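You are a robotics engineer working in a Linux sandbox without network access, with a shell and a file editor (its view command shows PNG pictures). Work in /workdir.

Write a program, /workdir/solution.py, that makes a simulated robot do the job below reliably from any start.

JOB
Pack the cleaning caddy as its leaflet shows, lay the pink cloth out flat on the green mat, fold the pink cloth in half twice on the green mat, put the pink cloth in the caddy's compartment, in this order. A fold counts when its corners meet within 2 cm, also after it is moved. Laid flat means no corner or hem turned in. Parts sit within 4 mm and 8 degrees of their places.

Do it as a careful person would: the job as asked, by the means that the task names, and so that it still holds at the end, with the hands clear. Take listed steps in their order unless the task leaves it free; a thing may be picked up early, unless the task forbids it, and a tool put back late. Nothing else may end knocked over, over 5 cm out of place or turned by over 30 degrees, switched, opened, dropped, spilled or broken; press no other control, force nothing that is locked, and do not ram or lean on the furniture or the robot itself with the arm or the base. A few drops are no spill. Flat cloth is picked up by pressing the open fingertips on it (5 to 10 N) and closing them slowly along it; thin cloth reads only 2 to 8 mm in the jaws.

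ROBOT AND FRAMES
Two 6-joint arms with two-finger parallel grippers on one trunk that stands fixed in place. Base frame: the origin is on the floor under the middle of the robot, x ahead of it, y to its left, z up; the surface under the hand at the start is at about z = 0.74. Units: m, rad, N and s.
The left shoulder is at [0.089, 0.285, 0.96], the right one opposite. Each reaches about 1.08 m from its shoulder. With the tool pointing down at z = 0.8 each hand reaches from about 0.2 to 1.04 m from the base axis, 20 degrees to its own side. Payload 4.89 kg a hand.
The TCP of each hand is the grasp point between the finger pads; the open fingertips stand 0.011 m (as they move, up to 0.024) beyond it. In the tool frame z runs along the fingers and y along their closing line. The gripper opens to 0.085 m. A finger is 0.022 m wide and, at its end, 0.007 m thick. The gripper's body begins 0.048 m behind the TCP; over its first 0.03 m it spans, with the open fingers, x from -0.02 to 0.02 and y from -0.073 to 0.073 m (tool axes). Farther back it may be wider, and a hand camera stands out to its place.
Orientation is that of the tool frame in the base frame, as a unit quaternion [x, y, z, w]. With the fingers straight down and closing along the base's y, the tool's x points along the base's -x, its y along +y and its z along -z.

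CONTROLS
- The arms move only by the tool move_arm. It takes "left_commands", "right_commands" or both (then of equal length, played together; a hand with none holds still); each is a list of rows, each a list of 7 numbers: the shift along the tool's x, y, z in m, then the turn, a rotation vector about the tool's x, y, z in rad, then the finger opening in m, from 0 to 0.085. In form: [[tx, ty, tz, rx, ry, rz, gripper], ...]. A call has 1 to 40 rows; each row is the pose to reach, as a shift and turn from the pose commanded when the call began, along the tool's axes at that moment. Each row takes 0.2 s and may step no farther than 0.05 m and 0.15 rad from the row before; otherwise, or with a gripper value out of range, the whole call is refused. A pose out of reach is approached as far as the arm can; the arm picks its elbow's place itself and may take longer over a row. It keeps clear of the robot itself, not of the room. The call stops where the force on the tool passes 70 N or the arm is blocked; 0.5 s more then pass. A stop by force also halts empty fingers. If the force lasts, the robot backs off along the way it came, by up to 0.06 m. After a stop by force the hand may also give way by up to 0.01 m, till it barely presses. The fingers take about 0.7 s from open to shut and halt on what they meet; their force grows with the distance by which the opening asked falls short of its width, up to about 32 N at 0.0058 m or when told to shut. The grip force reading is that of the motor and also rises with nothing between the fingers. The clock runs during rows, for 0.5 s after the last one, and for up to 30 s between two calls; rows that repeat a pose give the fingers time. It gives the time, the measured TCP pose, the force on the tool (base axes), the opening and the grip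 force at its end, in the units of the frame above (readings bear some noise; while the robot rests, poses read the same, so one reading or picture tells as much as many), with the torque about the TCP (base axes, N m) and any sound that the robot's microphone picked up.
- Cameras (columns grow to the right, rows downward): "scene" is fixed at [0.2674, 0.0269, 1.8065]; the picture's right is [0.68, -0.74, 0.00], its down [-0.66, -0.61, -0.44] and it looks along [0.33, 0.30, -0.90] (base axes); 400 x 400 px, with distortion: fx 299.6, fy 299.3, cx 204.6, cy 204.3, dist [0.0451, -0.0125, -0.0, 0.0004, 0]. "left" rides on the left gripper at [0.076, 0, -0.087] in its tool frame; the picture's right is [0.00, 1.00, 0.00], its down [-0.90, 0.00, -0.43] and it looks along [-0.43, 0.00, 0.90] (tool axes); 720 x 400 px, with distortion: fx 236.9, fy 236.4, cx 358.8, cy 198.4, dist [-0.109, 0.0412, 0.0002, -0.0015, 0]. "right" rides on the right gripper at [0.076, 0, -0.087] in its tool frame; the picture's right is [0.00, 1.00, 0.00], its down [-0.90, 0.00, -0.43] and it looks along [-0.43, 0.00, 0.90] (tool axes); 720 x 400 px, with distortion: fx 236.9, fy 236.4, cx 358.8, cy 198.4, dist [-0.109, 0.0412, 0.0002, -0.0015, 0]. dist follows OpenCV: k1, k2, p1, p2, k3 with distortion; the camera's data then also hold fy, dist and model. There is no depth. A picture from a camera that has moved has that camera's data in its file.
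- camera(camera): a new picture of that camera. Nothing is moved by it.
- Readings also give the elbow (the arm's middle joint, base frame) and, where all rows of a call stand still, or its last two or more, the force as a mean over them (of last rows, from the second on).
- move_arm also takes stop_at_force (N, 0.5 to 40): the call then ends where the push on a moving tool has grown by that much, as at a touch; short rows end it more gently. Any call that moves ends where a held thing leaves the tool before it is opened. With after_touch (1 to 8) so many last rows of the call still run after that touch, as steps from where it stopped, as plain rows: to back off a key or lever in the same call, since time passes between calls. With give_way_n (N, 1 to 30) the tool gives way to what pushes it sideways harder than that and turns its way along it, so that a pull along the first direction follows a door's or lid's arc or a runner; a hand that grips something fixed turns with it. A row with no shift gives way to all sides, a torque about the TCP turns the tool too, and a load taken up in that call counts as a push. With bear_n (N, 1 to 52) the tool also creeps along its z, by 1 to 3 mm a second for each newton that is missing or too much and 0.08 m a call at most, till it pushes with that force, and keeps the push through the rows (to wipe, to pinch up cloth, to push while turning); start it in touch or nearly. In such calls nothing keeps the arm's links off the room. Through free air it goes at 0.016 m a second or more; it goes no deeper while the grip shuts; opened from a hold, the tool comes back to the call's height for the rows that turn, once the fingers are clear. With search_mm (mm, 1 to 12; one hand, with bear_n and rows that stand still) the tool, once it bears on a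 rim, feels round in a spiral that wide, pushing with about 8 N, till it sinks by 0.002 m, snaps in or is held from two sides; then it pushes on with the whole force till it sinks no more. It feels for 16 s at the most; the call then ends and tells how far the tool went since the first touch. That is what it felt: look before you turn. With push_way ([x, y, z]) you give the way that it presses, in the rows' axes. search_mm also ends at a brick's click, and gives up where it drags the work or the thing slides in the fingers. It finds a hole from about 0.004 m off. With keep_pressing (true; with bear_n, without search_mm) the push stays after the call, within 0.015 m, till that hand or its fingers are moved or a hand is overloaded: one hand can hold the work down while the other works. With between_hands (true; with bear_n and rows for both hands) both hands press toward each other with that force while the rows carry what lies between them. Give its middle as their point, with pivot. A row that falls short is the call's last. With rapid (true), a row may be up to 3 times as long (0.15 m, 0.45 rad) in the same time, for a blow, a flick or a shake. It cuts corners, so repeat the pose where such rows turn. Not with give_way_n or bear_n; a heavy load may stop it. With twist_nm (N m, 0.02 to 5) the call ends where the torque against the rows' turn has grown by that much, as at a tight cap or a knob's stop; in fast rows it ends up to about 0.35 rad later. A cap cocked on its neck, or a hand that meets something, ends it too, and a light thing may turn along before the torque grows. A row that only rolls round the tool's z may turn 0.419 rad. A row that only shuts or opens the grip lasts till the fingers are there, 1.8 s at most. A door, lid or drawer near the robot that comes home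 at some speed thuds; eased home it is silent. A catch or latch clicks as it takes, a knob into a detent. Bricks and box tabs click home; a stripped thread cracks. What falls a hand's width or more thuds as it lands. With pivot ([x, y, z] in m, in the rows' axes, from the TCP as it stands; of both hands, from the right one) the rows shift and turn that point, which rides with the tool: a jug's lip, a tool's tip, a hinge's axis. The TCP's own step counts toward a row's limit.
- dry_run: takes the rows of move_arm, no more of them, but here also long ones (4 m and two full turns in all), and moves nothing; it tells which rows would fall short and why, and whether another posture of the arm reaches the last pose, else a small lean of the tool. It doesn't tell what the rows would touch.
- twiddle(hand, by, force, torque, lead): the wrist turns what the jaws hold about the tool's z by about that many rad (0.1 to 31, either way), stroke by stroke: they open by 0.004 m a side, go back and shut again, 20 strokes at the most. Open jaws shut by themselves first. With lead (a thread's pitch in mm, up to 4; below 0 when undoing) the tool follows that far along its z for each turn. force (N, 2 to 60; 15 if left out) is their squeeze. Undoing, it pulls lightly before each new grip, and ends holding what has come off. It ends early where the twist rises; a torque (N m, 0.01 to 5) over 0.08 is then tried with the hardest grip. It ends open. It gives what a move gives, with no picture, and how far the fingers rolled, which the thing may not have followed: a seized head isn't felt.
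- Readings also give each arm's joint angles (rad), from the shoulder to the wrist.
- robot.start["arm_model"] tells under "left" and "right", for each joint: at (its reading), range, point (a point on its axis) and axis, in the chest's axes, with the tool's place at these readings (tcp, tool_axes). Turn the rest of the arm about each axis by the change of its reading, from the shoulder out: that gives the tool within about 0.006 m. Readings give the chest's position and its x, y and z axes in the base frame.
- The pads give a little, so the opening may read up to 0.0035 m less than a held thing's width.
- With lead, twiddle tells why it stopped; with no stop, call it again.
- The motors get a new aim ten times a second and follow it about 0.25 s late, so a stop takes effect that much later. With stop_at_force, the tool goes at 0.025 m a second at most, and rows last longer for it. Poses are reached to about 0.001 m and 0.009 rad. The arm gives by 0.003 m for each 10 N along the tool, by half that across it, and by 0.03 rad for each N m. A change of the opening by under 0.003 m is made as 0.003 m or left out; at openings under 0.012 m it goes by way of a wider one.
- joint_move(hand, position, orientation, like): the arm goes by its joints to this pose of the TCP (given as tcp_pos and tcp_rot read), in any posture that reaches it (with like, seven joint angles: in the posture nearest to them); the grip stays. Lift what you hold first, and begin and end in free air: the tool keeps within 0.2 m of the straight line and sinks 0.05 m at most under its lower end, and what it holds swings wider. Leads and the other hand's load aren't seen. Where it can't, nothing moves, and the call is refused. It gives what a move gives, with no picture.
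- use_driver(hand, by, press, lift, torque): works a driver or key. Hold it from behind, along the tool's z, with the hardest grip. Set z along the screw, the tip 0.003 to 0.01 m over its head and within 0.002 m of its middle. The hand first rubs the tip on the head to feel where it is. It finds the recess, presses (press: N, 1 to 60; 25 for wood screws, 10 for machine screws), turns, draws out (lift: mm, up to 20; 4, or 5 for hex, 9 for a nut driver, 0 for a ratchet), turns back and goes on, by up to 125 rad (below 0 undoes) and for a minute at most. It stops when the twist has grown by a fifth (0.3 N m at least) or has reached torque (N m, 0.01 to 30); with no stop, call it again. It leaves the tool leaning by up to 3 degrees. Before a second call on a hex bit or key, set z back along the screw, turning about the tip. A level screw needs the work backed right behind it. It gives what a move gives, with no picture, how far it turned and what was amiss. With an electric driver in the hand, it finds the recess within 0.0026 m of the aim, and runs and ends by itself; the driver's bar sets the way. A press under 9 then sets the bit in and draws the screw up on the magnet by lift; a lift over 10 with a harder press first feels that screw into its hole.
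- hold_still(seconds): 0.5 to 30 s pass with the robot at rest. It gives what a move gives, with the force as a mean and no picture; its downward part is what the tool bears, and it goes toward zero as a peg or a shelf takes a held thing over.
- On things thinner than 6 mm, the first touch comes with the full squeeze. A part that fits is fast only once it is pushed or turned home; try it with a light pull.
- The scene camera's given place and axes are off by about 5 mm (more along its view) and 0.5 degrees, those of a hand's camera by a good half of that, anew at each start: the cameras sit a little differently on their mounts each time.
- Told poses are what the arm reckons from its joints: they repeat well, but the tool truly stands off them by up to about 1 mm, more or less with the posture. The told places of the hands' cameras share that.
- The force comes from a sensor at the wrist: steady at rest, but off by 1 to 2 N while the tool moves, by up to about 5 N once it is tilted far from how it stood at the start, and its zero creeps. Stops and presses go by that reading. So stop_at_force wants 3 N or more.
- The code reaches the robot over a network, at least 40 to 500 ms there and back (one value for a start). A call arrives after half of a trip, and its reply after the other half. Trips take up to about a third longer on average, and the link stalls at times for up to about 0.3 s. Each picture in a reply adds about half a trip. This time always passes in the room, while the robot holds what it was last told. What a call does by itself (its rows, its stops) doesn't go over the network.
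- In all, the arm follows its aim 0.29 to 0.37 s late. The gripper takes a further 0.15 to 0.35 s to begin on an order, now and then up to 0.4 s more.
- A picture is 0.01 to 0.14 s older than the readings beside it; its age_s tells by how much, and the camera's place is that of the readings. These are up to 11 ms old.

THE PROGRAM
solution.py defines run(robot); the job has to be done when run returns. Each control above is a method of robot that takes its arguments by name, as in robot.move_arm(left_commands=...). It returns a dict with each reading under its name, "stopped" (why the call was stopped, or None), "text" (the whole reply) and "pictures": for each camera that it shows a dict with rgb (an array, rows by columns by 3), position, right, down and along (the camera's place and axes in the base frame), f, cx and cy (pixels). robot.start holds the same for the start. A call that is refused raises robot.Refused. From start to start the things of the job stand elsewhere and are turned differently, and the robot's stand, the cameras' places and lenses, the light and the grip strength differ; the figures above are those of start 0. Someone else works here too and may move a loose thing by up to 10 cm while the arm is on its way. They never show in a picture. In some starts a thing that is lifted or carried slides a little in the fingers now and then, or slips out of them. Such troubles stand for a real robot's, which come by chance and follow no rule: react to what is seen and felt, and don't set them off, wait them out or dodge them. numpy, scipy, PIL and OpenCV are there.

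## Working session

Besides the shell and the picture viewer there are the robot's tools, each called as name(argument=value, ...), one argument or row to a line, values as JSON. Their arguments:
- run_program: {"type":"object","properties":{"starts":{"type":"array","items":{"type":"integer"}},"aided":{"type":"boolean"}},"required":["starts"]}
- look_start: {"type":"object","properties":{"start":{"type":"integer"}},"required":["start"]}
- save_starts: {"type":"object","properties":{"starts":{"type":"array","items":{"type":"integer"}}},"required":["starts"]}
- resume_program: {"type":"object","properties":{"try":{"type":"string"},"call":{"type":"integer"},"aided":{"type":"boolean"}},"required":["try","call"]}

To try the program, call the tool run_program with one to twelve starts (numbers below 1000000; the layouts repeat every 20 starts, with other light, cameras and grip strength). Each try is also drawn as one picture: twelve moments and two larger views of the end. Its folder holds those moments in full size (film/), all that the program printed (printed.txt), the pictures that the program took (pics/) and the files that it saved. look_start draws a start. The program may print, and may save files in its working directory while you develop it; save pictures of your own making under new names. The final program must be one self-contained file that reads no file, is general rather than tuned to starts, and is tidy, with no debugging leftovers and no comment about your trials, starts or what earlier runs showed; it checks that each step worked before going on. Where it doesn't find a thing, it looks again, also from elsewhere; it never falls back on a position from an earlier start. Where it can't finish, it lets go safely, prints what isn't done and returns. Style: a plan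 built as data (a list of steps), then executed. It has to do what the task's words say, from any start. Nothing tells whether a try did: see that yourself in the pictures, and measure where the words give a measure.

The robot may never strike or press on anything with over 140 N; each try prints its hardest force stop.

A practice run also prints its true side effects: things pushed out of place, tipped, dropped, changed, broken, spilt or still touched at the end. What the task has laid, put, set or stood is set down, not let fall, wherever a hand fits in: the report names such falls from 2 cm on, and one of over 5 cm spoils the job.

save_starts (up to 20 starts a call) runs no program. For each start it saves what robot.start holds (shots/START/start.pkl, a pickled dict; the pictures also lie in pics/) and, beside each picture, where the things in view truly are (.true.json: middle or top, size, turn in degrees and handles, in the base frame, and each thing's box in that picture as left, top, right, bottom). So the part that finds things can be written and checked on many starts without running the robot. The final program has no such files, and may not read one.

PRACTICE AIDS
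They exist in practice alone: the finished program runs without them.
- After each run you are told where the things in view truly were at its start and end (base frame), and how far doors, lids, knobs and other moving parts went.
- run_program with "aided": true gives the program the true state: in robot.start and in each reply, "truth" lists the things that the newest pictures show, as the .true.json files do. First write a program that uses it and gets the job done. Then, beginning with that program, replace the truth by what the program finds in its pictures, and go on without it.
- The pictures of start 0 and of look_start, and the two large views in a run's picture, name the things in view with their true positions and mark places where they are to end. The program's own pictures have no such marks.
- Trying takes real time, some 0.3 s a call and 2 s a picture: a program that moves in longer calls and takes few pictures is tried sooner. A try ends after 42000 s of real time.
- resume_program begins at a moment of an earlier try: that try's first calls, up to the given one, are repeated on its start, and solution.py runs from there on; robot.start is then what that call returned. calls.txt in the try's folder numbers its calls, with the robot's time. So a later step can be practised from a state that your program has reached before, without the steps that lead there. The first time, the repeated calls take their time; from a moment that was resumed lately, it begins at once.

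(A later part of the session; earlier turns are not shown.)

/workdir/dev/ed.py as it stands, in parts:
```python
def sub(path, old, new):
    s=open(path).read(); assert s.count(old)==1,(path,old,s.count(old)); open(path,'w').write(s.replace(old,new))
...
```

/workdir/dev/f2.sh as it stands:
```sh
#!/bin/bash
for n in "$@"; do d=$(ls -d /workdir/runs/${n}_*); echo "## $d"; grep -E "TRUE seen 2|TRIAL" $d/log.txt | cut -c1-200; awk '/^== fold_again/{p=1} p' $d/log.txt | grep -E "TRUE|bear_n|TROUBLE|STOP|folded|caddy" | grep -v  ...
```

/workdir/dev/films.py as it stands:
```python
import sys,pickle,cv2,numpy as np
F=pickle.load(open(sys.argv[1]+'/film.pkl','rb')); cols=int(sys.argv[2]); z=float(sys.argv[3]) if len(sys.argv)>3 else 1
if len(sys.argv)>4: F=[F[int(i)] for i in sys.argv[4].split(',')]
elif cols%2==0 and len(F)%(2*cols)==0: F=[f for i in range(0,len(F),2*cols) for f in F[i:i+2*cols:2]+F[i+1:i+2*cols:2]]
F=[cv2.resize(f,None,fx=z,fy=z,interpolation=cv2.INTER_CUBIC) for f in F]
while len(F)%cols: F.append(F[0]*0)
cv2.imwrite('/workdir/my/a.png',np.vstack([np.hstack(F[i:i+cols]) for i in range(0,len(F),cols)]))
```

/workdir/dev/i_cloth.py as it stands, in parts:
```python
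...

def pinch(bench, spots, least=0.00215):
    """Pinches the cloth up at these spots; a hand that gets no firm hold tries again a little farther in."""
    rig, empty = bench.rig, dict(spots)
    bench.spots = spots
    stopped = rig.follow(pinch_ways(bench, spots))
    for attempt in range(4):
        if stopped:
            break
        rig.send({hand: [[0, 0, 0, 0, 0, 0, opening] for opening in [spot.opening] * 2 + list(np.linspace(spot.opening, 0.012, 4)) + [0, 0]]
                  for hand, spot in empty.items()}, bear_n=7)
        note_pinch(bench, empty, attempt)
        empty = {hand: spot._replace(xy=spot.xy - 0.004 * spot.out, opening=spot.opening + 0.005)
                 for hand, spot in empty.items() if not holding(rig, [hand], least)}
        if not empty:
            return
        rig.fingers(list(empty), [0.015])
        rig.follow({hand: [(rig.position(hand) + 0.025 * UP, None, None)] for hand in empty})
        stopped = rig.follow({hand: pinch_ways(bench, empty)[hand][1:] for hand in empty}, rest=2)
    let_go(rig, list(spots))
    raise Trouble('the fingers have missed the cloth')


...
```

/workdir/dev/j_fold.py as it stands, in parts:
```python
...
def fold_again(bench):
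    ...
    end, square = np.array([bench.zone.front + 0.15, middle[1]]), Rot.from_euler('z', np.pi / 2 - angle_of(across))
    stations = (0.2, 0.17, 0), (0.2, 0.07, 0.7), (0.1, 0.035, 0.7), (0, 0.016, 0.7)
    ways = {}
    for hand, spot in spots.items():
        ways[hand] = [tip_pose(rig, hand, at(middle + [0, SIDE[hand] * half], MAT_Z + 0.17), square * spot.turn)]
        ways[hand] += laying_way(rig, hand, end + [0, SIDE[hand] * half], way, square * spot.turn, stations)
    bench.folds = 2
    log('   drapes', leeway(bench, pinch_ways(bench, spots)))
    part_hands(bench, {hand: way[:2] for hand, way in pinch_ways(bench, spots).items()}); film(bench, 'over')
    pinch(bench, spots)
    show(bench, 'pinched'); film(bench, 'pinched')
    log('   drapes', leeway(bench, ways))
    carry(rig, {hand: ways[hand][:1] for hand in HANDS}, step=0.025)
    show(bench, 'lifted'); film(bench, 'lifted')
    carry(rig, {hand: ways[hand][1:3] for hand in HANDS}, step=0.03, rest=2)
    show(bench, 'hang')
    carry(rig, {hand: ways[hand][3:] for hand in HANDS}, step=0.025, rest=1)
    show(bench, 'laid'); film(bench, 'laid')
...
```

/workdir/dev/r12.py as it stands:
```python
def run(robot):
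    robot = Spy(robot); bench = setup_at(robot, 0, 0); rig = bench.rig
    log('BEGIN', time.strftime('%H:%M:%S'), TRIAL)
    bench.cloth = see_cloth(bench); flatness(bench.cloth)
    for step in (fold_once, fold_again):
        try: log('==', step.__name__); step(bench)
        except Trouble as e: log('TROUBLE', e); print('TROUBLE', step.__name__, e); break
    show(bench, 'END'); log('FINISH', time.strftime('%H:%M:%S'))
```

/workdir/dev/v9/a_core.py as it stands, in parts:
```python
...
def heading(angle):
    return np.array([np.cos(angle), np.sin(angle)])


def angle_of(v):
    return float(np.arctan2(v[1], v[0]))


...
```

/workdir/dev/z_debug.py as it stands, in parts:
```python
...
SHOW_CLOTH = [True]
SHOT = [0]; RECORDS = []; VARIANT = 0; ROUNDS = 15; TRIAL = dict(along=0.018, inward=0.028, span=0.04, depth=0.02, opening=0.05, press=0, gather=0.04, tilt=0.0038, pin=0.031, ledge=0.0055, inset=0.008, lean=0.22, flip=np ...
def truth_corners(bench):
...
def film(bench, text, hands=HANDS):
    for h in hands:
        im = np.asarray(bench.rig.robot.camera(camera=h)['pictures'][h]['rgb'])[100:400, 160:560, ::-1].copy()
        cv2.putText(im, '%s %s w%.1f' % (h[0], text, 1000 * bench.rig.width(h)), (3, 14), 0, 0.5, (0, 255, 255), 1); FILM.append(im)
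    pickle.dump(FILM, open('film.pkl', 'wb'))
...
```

View /workdir/my/a.png

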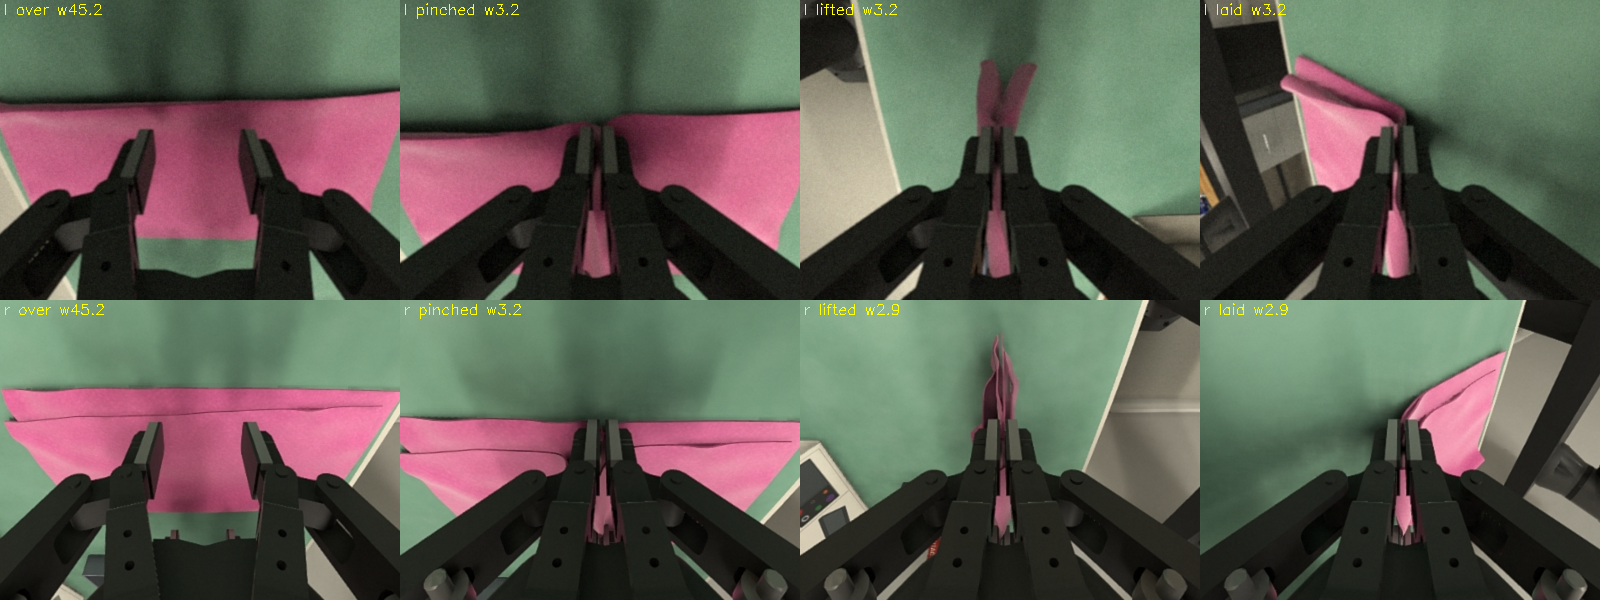

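```bash
cd /workdir; sed -n 1,28p runs/043_start301/log.txt | cut -c1-200; for n in 041 042; do sed -n 4,22p runs/${n}_start301/log.txt | grep -E "TRUE|bear_n|PINCH" | cut -c1-200; done; grep -n "ledge" -B3 -A3 dev/j_fold.py | head -30
```

```text
BEGIN 03:51:41 {'along': 0.018, 'inward': 0.028, 'span': 0.04, 'depth': 0.02, 'opening': 0.05, 'press': 0, 'gather': 0.04, 'tilt': 0.0038, 'pin': 0.031, 'ledge': 0.0055, 'inset': 0.008, 'lean': 0.22, 
   part [0.236]
#1 t=403.0 l[0.6419, 0.0314, 1.1135] F[-0.2, 0.2, 0.3] w0.0852 r[0.4166, -0.3078, 1.0603] F[-1.0, 0.4, -0.4] w0.0848  (2s)
#2 pic left
   TRUE seen 1 [[0.821, -0.122, 0.741], [0.828, 0.173, 0.748], [0.533, 0.187, 0.741], [0.524, -0.107, 0.741]] 01 295 23 294 03 297 12 295 02 422 13 413 open 0.99
   flat? sides [0.295 0.296 0.297 0.294] stray 0.005 area 1.012 [0.001 0.    0.    0.001]
== fold_once
   drapes [(0.0004, 11), (0.0049, 6)]
#3 t=408.6 l[0.803, 0.0155, 0.769] F[0.0, 0.2, -0.1] w0.0404 r[0.5454, 0.03, 0.7692] F[-0.6, 0.0, -0.1] w0.0400  (11s)
#4 t=421.9 l[0.8033, 0.0156, 0.7654] F[-1.3, 1.2, 6.8] M[-0.1, -0.09, 0.01] w0.0032 r[0.5461, 0.0295, 0.7666] F[-0.8, 0.2, 7.6] M[-0.01, -0.06, -0.03] w0.0029 bear_n=7  (126s)
   PINCH left try 0 open 0.040 w 0.0032 corner 0 119mm
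   PINCH right try 0 open 0.040 w 0.0029 corner 3 120mm
   TRUE pinched [[0.819, -0.103, 0.741], [0.82, 0.16, 0.748], [0.523, 0.158, 0.741], [0.522, -0.088, 0.741]] 01 263 23 246 03 297 12 297 02 395 13 388 open 0.87
#5 t=425.9 l[0.7456, -0.1197, 0.9315] F[0.0, 0.7, 0.0] w0.0023 r[0.4862, -0.1188, 0.9314] F[-0.4, 0.5, -0.7] w0.0029  (45s)
   TRUE hang [[0.767, -0.126, 0.788], [0.755, -0.115, 0.76], [0.458, -0.108, 0.777], [0.471, -0.114, 0.79]] 01 32 23 19 03 296 12 298 02 310 13 286 open 0.1
#6 t=429.4 l[0.7463, 0.0913, 0.7753] F[-3.2, 1.2, 2.9] w0.0023 r[0.4859, 0.091, 0.7746] F[-1.3, 0.9, -1.7] w0.0029  (40s)
   TRUE laid [[0.767, -0.038, 0.745], [0.756, -0.066, 0.741], [0.458, -0.05, 0.741], [0.47, -0.038, 0.743]] 01 30 23 17 03 297 12 298 02 309 13 287 open 0.52
#7 t=431.0 l[0.747, 0.0917, 0.7754] F[-2.0, 1.4, 2.3] w0.0252 r[0.486, 0.0909, 0.7746] F[-1.8, 1.0, -1.9] w0.0248  (16s)
#8 t=432.3 l[0.7472, 0.1248, 0.8356] F[-2.1, 1.5, 2.2] w0.0252 r[0.4863, 0.1243, 0.8363] F[-2.1, 1.2, -2.0] w0.0248  (8s)
   part [0.036]
#9 t=436.4 l[0.6153, -0.0463, 0.9236] F[0.1, -0.1, 0.0] w0.0852 r[0.4163, -0.3087, 1.0585] F[-0.9, 0.6, -0.6] w0.0852  (8s)
#10 pic left
   TRUE seen 2 [[0.768, -0.038, 0.745], [0.757, -0.066, 0.741], [0.459, -0.051, 0.741], [0.472, -0.038, 0.743]] 01 30 23 18 03 296 12 298 02 309 13 286 open 0.55
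   folded? sides [0.1494 0.3107 0.1653 0.3014] stray 0.0124
== fold_again
   drapes 0.018125000000000054
   part [0.038]
#11 t=441.4 l[0.6152, 0.083, 0.8022] F[-0.1, 0.7, -0.1] w0.0452 r[0.611, -0.0584, 0.802] F[0.4, -0.3, -0.1] w0.0452  (11s)
   TRUE seen 1 [[0.821, -0.122, 0.741], [0.828, 0.173, 0.748], [0.533, 0.187, 0.741], [0.524, -0.107, 0.741]] 01 295 23 294 03 297 12 295 02 422 13 413 open 0.99
#4 t=421.6 l[0.8042, 0.0223, 0.7654] F[0.0, 1.9, 7.2] M[0.0, 0.02, 0.04] w0.0029 r[0.5461, 0.036, 0.7666] F[0.3, 0.3, 5.6] M[0.05, -0.05, -0.02] w0.0029 bear_n=7  (93s)
   PINCH left try 0 open 0.040 w 0.0029 corner 0 131mm
   PINCH right try 0 open 0.040 w 0.0029 corner 3 130mm
   TRUE pinched [[0.822, -0.108, 0.741], [0.83, 0.154, 0.748], [0.532, 0.17, 0.741], [0.525, -0.093, 0.741]] 01 262 23 263 03 297 12 299 02 402 13 393 open 0.9
   TRUE hang [[0.768, -0.129, 0.773], [0.765, -0.109, 0.775], [0.468, -0.102, 0.773], [0.473, -0.105, 0.775]] 01 20 23 6 03 296 12 297 02 301 13 292 open 0.1
   TRUE laid [[0.769, -0.052, 0.746], [0.767, -0.049, 0.741], [0.469, -0.054, 0.741], [0.472, -0.054, 0.742]] 01 6 23 3 03 297 12 298 02 300 13 295 open 0.51
   TRUE seen 1 [[0.821, -0.122, 0.741], [0.828, 0.173, 0.748], [0.533, 0.187, 0.741], [0.524, -0.107, 0.741]] 01 295 23 294 03 297 12 295 02 422 13 413 open 0.99
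#4 t=417.5 l[0.8038, 0.0214, 0.7654] F[-0.3, -0.2, 6.4] M[-0.09, -0.08, 0.01] w0.0029 r[0.5464, 0.0352, 0.7666] F[-0.4, 1.1, 7.2] M[0.05, -0.05, -0.03] w0.0029 bear_n=7  (90s)
   PINCH left try 0 open 0.040 w 0.0029 corner 0 118mm
   PINCH right try 0 open 0.040 w 0.0029 corner 3 131mm
   TRUE pinched [[0.828, -0.095, 0.741], [0.832, 0.153, 0.748], [0.534, 0.17, 0.741], [0.53, -0.095, 0.741]] 01 248 23 265 03 298 12 299 02 396 13 391 open 0.89
   TRUE hang [[0.764, -0.179, 0.803], [0.767, -0.096, 0.779], [0.47, -0.103, 0.773], [0.481, -0.106, 0.775]] 01 86 23 12 03 294 12 297 02 305 13 286 open 0.15
   TRUE laid [[0.776, -0.038, 0.75], [0.771, -0.042, 0.741], [0.473, -0.052, 0.741], [0.479, -0.053, 0.742]] 01 11 23 6 03 297 12 298 02 303 13 292 open 0.48
27-    edges = (corners + np.roll(corners, -1, 0)) / 2
28-    for (left, right), flips in itertools.product((edges[[3, 1]], edges[[2, 0]]), itertools.product((0, np.pi), repeat=2)):
29-        across, middle, half = unit(left - right), (left + right) / 2, np.linalg.norm(left - right) / 2 - 0.018
30:        middle = middle - TRIAL['ledge'] * heading(angle_of(across) + np.pi / 2)
31-        spots = {hand: Spot(middle + half * SIDE[hand] * across, SIDE[hand] * across, flip, 0.04) for hand, flip in zip(HANDS, flips)}
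32-        swing, ways = -angle_of(across), {}
33-        if not all(wrist_allows(hand, spot.yaw, spot.yaw + swing) for hand, spot in spots.items()):
--
65-def fold_again(bench):
66-    """Lifts the strip by its middle and draws the hanging halves up over the bench's front edge, which combs them together.
67-
68:    On the open side the fingers lean onto the ledge of the lower ply, which would otherwise stay lying.
69-    """
70-    rig, way = bench.rig, heading(0)
71-    corners, _ = framed(bench.cloth, way)
```

```bash
cd /workdir/dev; python3 - <<'E'
from ed import *
sub('j_fold.py','''        middle = middle - TRIAL['ledge'] * heading(angle_of(across) + np.pi / 2)
''','')
sub('i_cloth.py','def pinch(bench, spots, least=0.00215):','def pinch(bench, spots, force=7, least=0.00215):')
sub('i_cloth.py','for hand, spot in empty.items()}, bear_n=7)','for hand, spot in empty.items()}, bear_n=force)')
sub('j_fold.py','''film(bench, 'over')
    pinch(bench, spots)''','''film(bench, 'over')
    pinch(bench, spots, TRIAL['force'])''')
sub('z_debug.py','ledge=0.0055, inset=0.008, lean=0.22,','force=12, inset=0.015, lean=0.25,')
E
./mk.sh h_outline.py i_cloth.py j_fold.py k_plan.py z_debug.py r12.py
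```

```text
(no output)
```

resume_program(
  try="032_start301",
  call=171,
  aided=true,
)

```text
start 301: the program ran to its end; ended at 465 s after 28 calls; force stops 0; side effects: none; picture: runs/044_start301/film.png
truly, at the start (base frame, m): alcohol bottle middle [0.556, 0.574, 0.789], turned -53.0 degrees; contact cleaner can middle [0.526, 0.287, 0.792], turned 127.0 degrees; swab tube middle [0.489, 0.531, 0.785], turned -112.0 degrees; flux pen middle [0.533, 0.389, 0.799], turned -90.0 degrees; grease pot middle [0.519, 0.069, 0.765], turned -143.0 degrees; solder tube middle [0.729, 0.187, 0.783], turned 54.0 degrees; pink cloth middle [0.771, -0.018, 0.759], its own corners [[0.732, -0.047, 0.741], [0.704, 0.018, 0.761], [0.694, -0.006, 0.764], [0.894, -0.104, 0.754]], 24% lying open; green mat top [0.798, -0.012, 0.74], turned 90.0 degrees; caddy's compartment top [0.71, 0.373, 0.745], turned 90.0 degrees; direction contact pad middle [0.523, -0.25, 0.75], turned -90.0 degrees; cleaning caddy middle [0.71, 0.435, 0.755], turned -90.0 degrees; direction key middle [0.713, -0.265, 0.747], turned -90.0 degrees; menu key middle [0.773, -0.215, 0.747], turned -90.0 degrees; front shell middle [0.613, -0.315, 0.752], turned -90.0 degrees; button contact pad middle [0.523, -0.325, 0.75], turned -90.0 degrees; menu key middle [0.773, -0.265, 0.747], turned -90.0 degrees
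truly, at the end (base frame, m): alcohol bottle middle [0.775, 0.566, 0.794], turned -53.0 degrees; contact cleaner can middle [0.775, 0.507, 0.797], turned 127.0 degrees; swab tube middle [0.709, 0.565, 0.79], turned -112.0 degrees; flux pen middle [0.71, 0.507, 0.804], turned -90.0 degrees; grease pot middle [0.643, 0.565, 0.77], turned -143.0 degrees; solder tube middle [0.644, 0.507, 0.788], turned 54.0 degrees; pink cloth middle [0.546, 0.018, 0.743], its own corners [[0.477, -0.053, 0.742], [0.474, -0.049, 0.744], [0.471, -0.052, 0.745], [0.476, -0.053, 0.746]], 27% lying open; green mat top [0.798, -0.012, 0.74], turned 90.0 degrees; caddy's compartment top [0.71, 0.373, 0.745], turned 90.0 degrees; button contact pad middle [0.523, -0.325, 0.75], turned -90.0 degrees; direction contact pad middle [0.523, -0.25, 0.75], turned -90.0 degrees; menu key middle [0.773, -0.215, 0.747], turned -90.0 degrees; menu contact pad middle [0.523, -0.395, 0.75], turned -90.0 degrees; direction key middle [0.713, -0.265, 0.747], turned -90.0 degrees; front shell middle [0.613, -0.315, 0.752], turned -90.0 degrees; menu key middle [0.773, -0.265, 0.747], turned -90.0 degrees
```

```bash
cd /workdir; dev/f2.sh 044; python3 dev/films.py runs/044_start301 4 1.0
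```

```text
## /workdir/runs/044_start301
   TRUE seen 2 [[0.768, -0.054, 0.746], [0.766, -0.05, 0.741], [0.468, -0.053, 0.741], [0.471, -0.054, 0.742]] 01 7 23 3 03 297 12 298 02 300 13 295 open 0.53
#15 t=444.9 l[0.6158, 0.0805, 0.7659] F[-0.7, 0.1, 12.7] M[-0.15, 0.05, 0.04] w0.0032 r[0.617, -0.0438, 0.7684] F[-2.5, -1.0, 13.3] M[0.06, 0.15, 0.0] w0.0040 bear_n=12  (111s)
   TRUE pinched [[0.753, -0.051, 0.746], [0.751, -0.048, 0.741], [0.485, -0.053, 0.741], [0.488, -0.054, 0.742]] 01 6 23 3 03 265 12 266 02 268 13 263 open 0.45
   TRUE lifted [[0.632, -0.05, 0.769], [0.621, -0.045, 0.765], [0.617, -0.049, 0.764], [0.608, -0.05, 0.774]] 01 13 23 13 03 25 12 6 02 16 13 17 open 0.08
   TRUE hang [[0.412, -0.054, 0.674], [0.402, -0.049, 0.672], [0.4, -0.05, 0.672], [0.397, -0.052, 0.686]] 01 11 23 14 03 19 12 2 02 13 13 15 open 0.08
   TRUE laid [[0.477, -0.053, 0.742], [0.474, -0.05, 0.743], [0.471, -0.052, 0.745], [0.477, -0.053, 0.746]] 01 4 23 6 03 4 12 4 02 7 13 5 open 0.26
   TRUE seen 3 [[0.477, -0.053, 0.742], [0.474, -0.049, 0.744], [0.471, -0.052, 0.745], [0.476, -0.053, 0.746]] 01 5 23 5 03 4 12 4 02 7 13 5 open 0.27
   folded? sides [0.1508 0.154  0.1477 0.1515] stray 0.0033
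```

View /workdir/my/a.png

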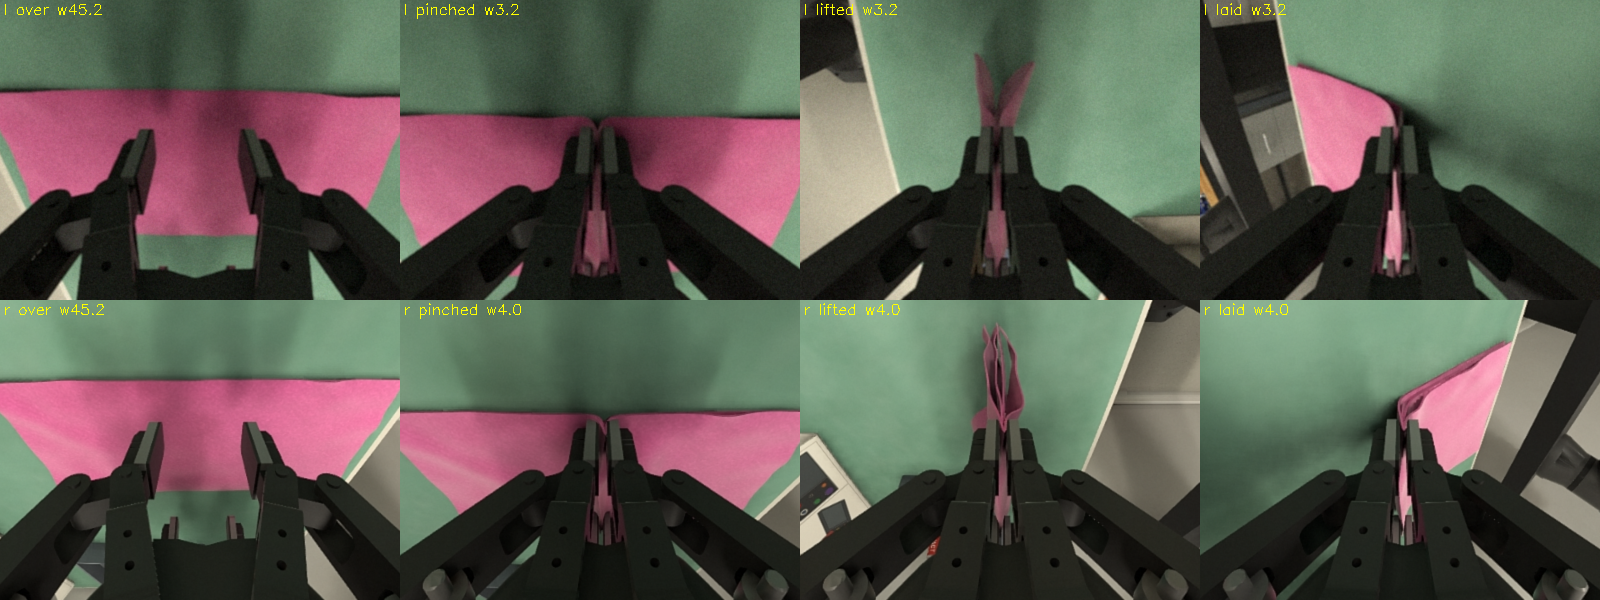

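```bash
cd /workdir/dev; ./mk.sh h_outline.py i_cloth.py j_fold.py k_plan.py z_debug.py r9.py; ls ../runs | tail -2
```

```text
043_start301
044_start301
```

resume_program(
  try="032_start301",
  call=171,
  aided=true,
)

```text
start 301: the program ran to its end; ended at 504 s after 47 calls; force stops 0; side effects: none; picture: runs/045_start301/film.png
truly, at the start (base frame, m): alcohol bottle middle [0.556, 0.574, 0.789], turned -53.0 degrees; contact cleaner can middle [0.526, 0.287, 0.792], turned 127.0 degrees; swab tube middle [0.489, 0.531, 0.785], turned -112.0 degrees; flux pen middle [0.533, 0.389, 0.799], turned -90.0 degrees; grease pot middle [0.519, 0.069, 0.765], turned -143.0 degrees; solder tube middle [0.729, 0.187, 0.783], turned 54.0 degrees; pink cloth middle [0.771, -0.018, 0.759], its own corners [[0.732, -0.047, 0.741], [0.704, 0.018, 0.761], [0.694, -0.006, 0.764], [0.894, -0.104, 0.754]], 24% lying open; green mat top [0.798, -0.012, 0.74], turned 90.0 degrees; caddy's compartment top [0.71, 0.373, 0.745], turned 90.0 degrees; direction contact pad middle [0.523, -0.25, 0.75], turned -90.0 degrees; cleaning caddy middle [0.71, 0.435, 0.755], turned -90.0 degrees; direction key middle [0.713, -0.265, 0.747], turned -90.0 degrees; menu key middle [0.773, -0.215, 0.747], turned -90.0 degrees; front shell middle [0.613, -0.315, 0.752], turned -90.0 degrees; button contact pad middle [0.523, -0.325, 0.75], turned -90.0 degrees; menu key middle [0.773, -0.265, 0.747], turned -90.0 degrees
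truly, at the end (base frame, m): alcohol bottle middle [0.775, 0.566, 0.794], turned -53.0 degrees; contact cleaner can middle [0.775, 0.507, 0.797], turned 127.0 degrees; swab tube middle [0.709, 0.565, 0.79], turned -112.0 degrees; flux pen middle [0.71, 0.507, 0.804], turned -90.0 degrees; grease pot middle [0.643, 0.565, 0.77], turned -143.0 degrees; solder tube middle [0.644, 0.507, 0.788], turned 54.0 degrees; pink cloth middle [0.717, 0.371, 0.75], its own corners [[0.655, 0.289, 0.748], [0.653, 0.292, 0.752], [0.65, 0.298, 0.751], [0.66, 0.297, 0.753]], 26% lying open; green mat top [0.798, -0.012, 0.74], turned 90.0 degrees; caddy's compartment top [0.71, 0.373, 0.745], turned 90.0 degrees; cleaning caddy middle [0.71, 0.435, 0.755], turned -90.0 degrees; leaflet middle [1.022, 0.357, 0.873], turned -90.0 degrees; button contact pad middle [0.523, -0.325, 0.75], turned -90.0 degrees; direction contact pad middle [0.523, -0.25, 0.75], turned -90.0 degrees; menu contact pad middle [0.523, -0.395, 0.75], turned -90.0 degrees; front shell middle [0.613, -0.315, 0.752], turned -90.0 degrees; pad circuit board middle [0.523, -0.53, 0.753], turned -90.0 degrees
clock 503.6
```

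resume_program(
  try="032_start301",
  call=171,
  aided=true,
)

```text
start 301: the program ran to its end; ended at 507 s after 47 calls; force stops 0; side effects: none; picture: runs/046_start301/film.png
truly, at the start (base frame, m): alcohol bottle middle [0.556, 0.574, 0.789], turned -53.0 degrees; contact cleaner can middle [0.526, 0.287, 0.792], turned 127.0 degrees; swab tube middle [0.489, 0.531, 0.785], turned -112.0 degrees; flux pen middle [0.533, 0.389, 0.799], turned -90.0 degrees; grease pot middle [0.519, 0.069, 0.765], turned -143.0 degrees; solder tube middle [0.729, 0.187, 0.783], turned 54.0 degrees; pink cloth middle [0.771, -0.018, 0.759], its own corners [[0.732, -0.047, 0.741], [0.704, 0.018, 0.761], [0.694, -0.006, 0.764], [0.894, -0.104, 0.754]], 24% lying open; green mat top [0.798, -0.012, 0.74], turned 90.0 degrees; caddy's compartment top [0.71, 0.373, 0.745], turned 90.0 degrees; direction contact pad middle [0.523, -0.25, 0.75], turned -90.0 degrees; cleaning caddy middle [0.71, 0.435, 0.755], turned -90.0 degrees; direction key middle [0.713, -0.265, 0.747], turned -90.0 degrees; menu key middle [0.773, -0.215, 0.747], turned -90.0 degrees; front shell middle [0.613, -0.315, 0.752], turned -90.0 degrees; button contact pad middle [0.523, -0.325, 0.75], turned -90.0 degrees; menu key middle [0.773, -0.265, 0.747], turned -90.0 degrees
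truly, at the end (base frame, m): alcohol bottle middle [0.775, 0.566, 0.794], turned -53.0 degrees; contact cleaner can middle [0.775, 0.507, 0.797], turned 127.0 degrees; swab tube middle [0.709, 0.565, 0.79], turned -112.0 degrees; flux pen middle [0.71, 0.507, 0.804], turned -90.0 degrees; grease pot middle [0.643, 0.565, 0.77], turned -143.0 degrees; solder tube middle [0.644, 0.507, 0.788], turned 54.0 degrees; pink cloth middle [0.721, 0.371, 0.751], its own corners [[0.659, 0.29, 0.748], [0.657, 0.292, 0.75], [0.655, 0.294, 0.751], [0.666, 0.294, 0.752]], 25% lying open; green mat top [0.798, -0.012, 0.74], turned 90.0 degrees; caddy's compartment top [0.71, 0.373, 0.745], turned 90.0 degrees; cleaning caddy middle [0.71, 0.435, 0.755], turned -90.0 degrees; leaflet middle [1.022, 0.357, 0.873], turned -90.0 degrees; button contact pad middle [0.523, -0.325, 0.75], turned -90.0 degrees; direction contact pad middle [0.523, -0.25, 0.75], turned -90.0 degrees; menu contact pad middle [0.523, -0.395, 0.75], turned -90.0 degrees; front shell middle [0.613, -0.315, 0.752], turned -90.0 degrees; pad circuit board middle [0.523, -0.53, 0.753], turned -90.0 degrees
clock 506.6
```

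```bash
cd /workdir; dev/f2.sh 045 046
```

```text
## /workdir/runs/045_start301
   TRUE seen 2 [[0.768, -0.052, 0.746], [0.766, -0.049, 0.741], [0.467, -0.051, 0.741], [0.471, -0.053, 0.742]] 01 6 23 5 03 297 12 299 02 301 13 295 open 0.5
#15 t=447.9 l[0.6149, 0.0822, 0.766] F[0.4, 0.7, 12.4] M[-0.05, -0.04, 0.03] w0.0052 r[0.6161, -0.042, 0.7692] F[-0.6, 0.2, 12.5] M[0.11, 0.15, 0.0] w0.0068 bear_n=12  (118s)
   TRUE pinched [[0.752, -0.05, 0.746], [0.75, -0.047, 0.741], [0.486, -0.053, 0.741], [0.49, -0.054, 0.742]] 01 6 23 4 03 262 12 264 02 266 13 260 open 0.45
   TRUE lifted [[0.633, -0.048, 0.77], [0.621, -0.047, 0.766], [0.619, -0.049, 0.765], [0.619, -0.051, 0.775]] 01 13 23 10 03 15 12 3 02 15 13 10 open 0.06
   TRUE hang [[0.42, -0.052, 0.674], [0.412, -0.051, 0.672], [0.41, -0.049, 0.672], [0.41, -0.053, 0.687]] 01 8 23 16 03 16 12 3 02 11 13 15 open 0.07
   TRUE laid [[0.477, -0.054, 0.742], [0.476, -0.054, 0.744], [0.474, -0.053, 0.745], [0.48, -0.055, 0.746]] 01 2 23 6 03 5 12 2 02 4 13 5 open 0.25
   TRUE seen 3 [[0.477, -0.054, 0.742], [0.476, -0.054, 0.744], [0.473, -0.053, 0.745], [0.48, -0.055, 0.746]] 01 2 23 7 03 5 12 3 02 5 13 5 open 0.27
   folded? sides [0.1513 0.152  0.1483 0.152 ] stray 0.0035
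   TRUE seen 4 [[0.477, -0.054, 0.742], [0.476, -0.054, 0.744], [0.473, -0.053, 0.745], [0.48, -0.055, 0.746]] 01 2 23 7 03 5 12 3 02 5 13 5 open 0.27
   folded? sides [0.151  0.1521 0.1484 0.1526] stray 0.0039
#34 t=487.0 l[0.6073, 0.0764, 0.7664] F[-0.2, 1.4, 6.9] M[0.01, 0.02, -0.01] w0.0040 bear_n=7  (88s)
   TRUE pinched [[0.485, -0.047, 0.742], [0.483, -0.046, 0.743], [0.481, -0.044, 0.744], [0.489, -0.045, 0.746]] 01 2 23 8 03 6 12 3 02 5 13 7 open 0.22
   TRUE drawn [[0.499, -0.037, 0.741], [0.497, -0.036, 0.742], [0.494, -0.034, 0.743], [0.503, -0.035, 0.745]] 01 2 23 9 03 6 12 4 02 6 13 7 open 0.2
   TRUE drawn [[0.591, 0.135, 0.741], [0.589, 0.135, 0.742], [0.585, 0.136, 0.742], [0.594, 0.139, 0.745]] 01 2 23 10 03 6 12 4 02 6 13 7 open 0.19
   TRUE drawn [[0.625, 0.238, 0.758], [0.622, 0.24, 0.769], [0.619, 0.245, 0.77], [0.628, 0.244, 0.771]] 01 12 23 9 03 15 12 6 02 15 13 7 open 0.2
   TRUE drawn [[0.656, 0.29, 0.747], [0.654, 0.293, 0.75], [0.65, 0.299, 0.75], [0.661, 0.298, 0.751]] 01 5 23 11 03 10 12 7 02 11 13 9 open 0.23
   TRUE seen 5 [[0.655, 0.289, 0.748], [0.653, 0.292, 0.752], [0.65, 0.298, 0.751], [0.66, 0.297, 0.753]] 01 5 23 10 03 11 12 7 02 11 13 9 open 0.26
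   folded? sides [0.1603 0.1548 0.138  0.1394] stray 0.0058
   in caddy [0.09131568 0.08283007] [0.00742155 0.00060559]
## /workdir/runs/046_start301
   TRUE seen 2 [[0.768, -0.053, 0.746], [0.766, -0.049, 0.741], [0.468, -0.051, 0.741], [0.471, -0.052, 0.742]] 01 7 23 3 03 297 12 298 02 300 13 295 open 0.51
#15 t=450.0 l[0.6163, 0.0812, 0.7658] F[0.6, 1.2, 12.3] M[-0.06, -0.09, 0.01] w0.0048 r[0.6155, -0.0423, 0.7691] F[-0.3, 0.1, 12.8] M[0.14, 0.2, 0.02] w0.0075 bear_n=12  (94s)
   TRUE pinched [[0.751, -0.051, 0.746], [0.75, -0.048, 0.741], [0.486, -0.053, 0.741], [0.489, -0.054, 0.742]] 01 6 23 3 03 262 12 264 02 265 13 261 open 0.45
   TRUE lifted [[0.632, -0.049, 0.77], [0.623, -0.048, 0.766], [0.621, -0.05, 0.766], [0.62, -0.052, 0.776]] 01 10 23 10 03 14 12 3 02 12 13 11 open 0.07
   TRUE hang [[0.416, -0.051, 0.673], [0.409, -0.049, 0.672], [0.407, -0.049, 0.672], [0.406, -0.053, 0.687]] 01 7 23 16 03 17 12 2 02 9 13 16 open 0.07
   TRUE laid [[0.478, -0.054, 0.742], [0.476, -0.053, 0.743], [0.475, -0.053, 0.745], [0.481, -0.056, 0.746]] 01 2 23 7 03 5 12 2 02 4 13 7 open 0.25
   TRUE seen 3 [[0.478, -0.054, 0.742], [0.476, -0.052, 0.743], [0.474, -0.053, 0.745], [0.481, -0.056, 0.746]] 01 3 23 8 03 5 12 3 02 5 13 7 open 0.27
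   folded? sides [0.1513 0.1521 0.1498 0.152 ] stray 0.0049
   TRUE seen 4 [[0.478, -0.054, 0.742], [0.476, -0.052, 0.743], [0.474, -0.053, 0.745], [0.481, -0.056, 0.746]] 01 3 23 8 03 5 12 3 02 5 13 7 open 0.27
   folded? sides [0.1514 0.152  0.1493 0.152 ] stray 0.0046
#34 t=489.7 l[0.608, 0.0781, 0.7663] F[-0.8, 0.8, 7.6] M[-0.09, 0.1, 0.0] w0.0036 bear_n=7  (105s)
   TRUE pinched [[0.486, -0.045, 0.742], [0.484, -0.043, 0.742], [0.482, -0.044, 0.744], [0.492, -0.045, 0.746]] 01 3 23 10 03 7 12 3 02 5 13 9 open 0.22
   TRUE drawn [[0.504, -0.033, 0.741], [0.502, -0.031, 0.742], [0.5, -0.031, 0.743], [0.509, -0.033, 0.746]] 01 3 23 10 03 7 12 2 02 5 13 8 open 0.21
   TRUE drawn [[0.596, 0.138, 0.741], [0.593, 0.139, 0.742], [0.591, 0.138, 0.743], [0.6, 0.141, 0.745]] 01 3 23 10 03 6 12 2 02 5 13 8 open 0.2
   TRUE drawn [[0.631, 0.239, 0.761], [0.629, 0.241, 0.767], [0.625, 0.243, 0.769], [0.635, 0.243, 0.77]] 01 7 23 10 03 11 12 5 02 11 13 7 open 0.21
   TRUE drawn [[0.66, 0.29, 0.748], [0.657, 0.292, 0.749], [0.656, 0.294, 0.75], [0.666, 0.294, 0.751]] 01 4 23 10 03 8 12 2 02 6 13 9 open 0.23
   TRUE seen 5 [[0.659, 0.29, 0.748], [0.657, 0.292, 0.75], [0.655, 0.294, 0.751], [0.666, 0.294, 0.752]] 01 3 23 11 03 9 12 3 02 6 13 9 open 0.25
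   folded? sides [0.1559 0.1515 0.1332 0.1434] stray 0.0077
   in caddy [0.09533368 0.08214185] [0.01002941 0.00013165]
```

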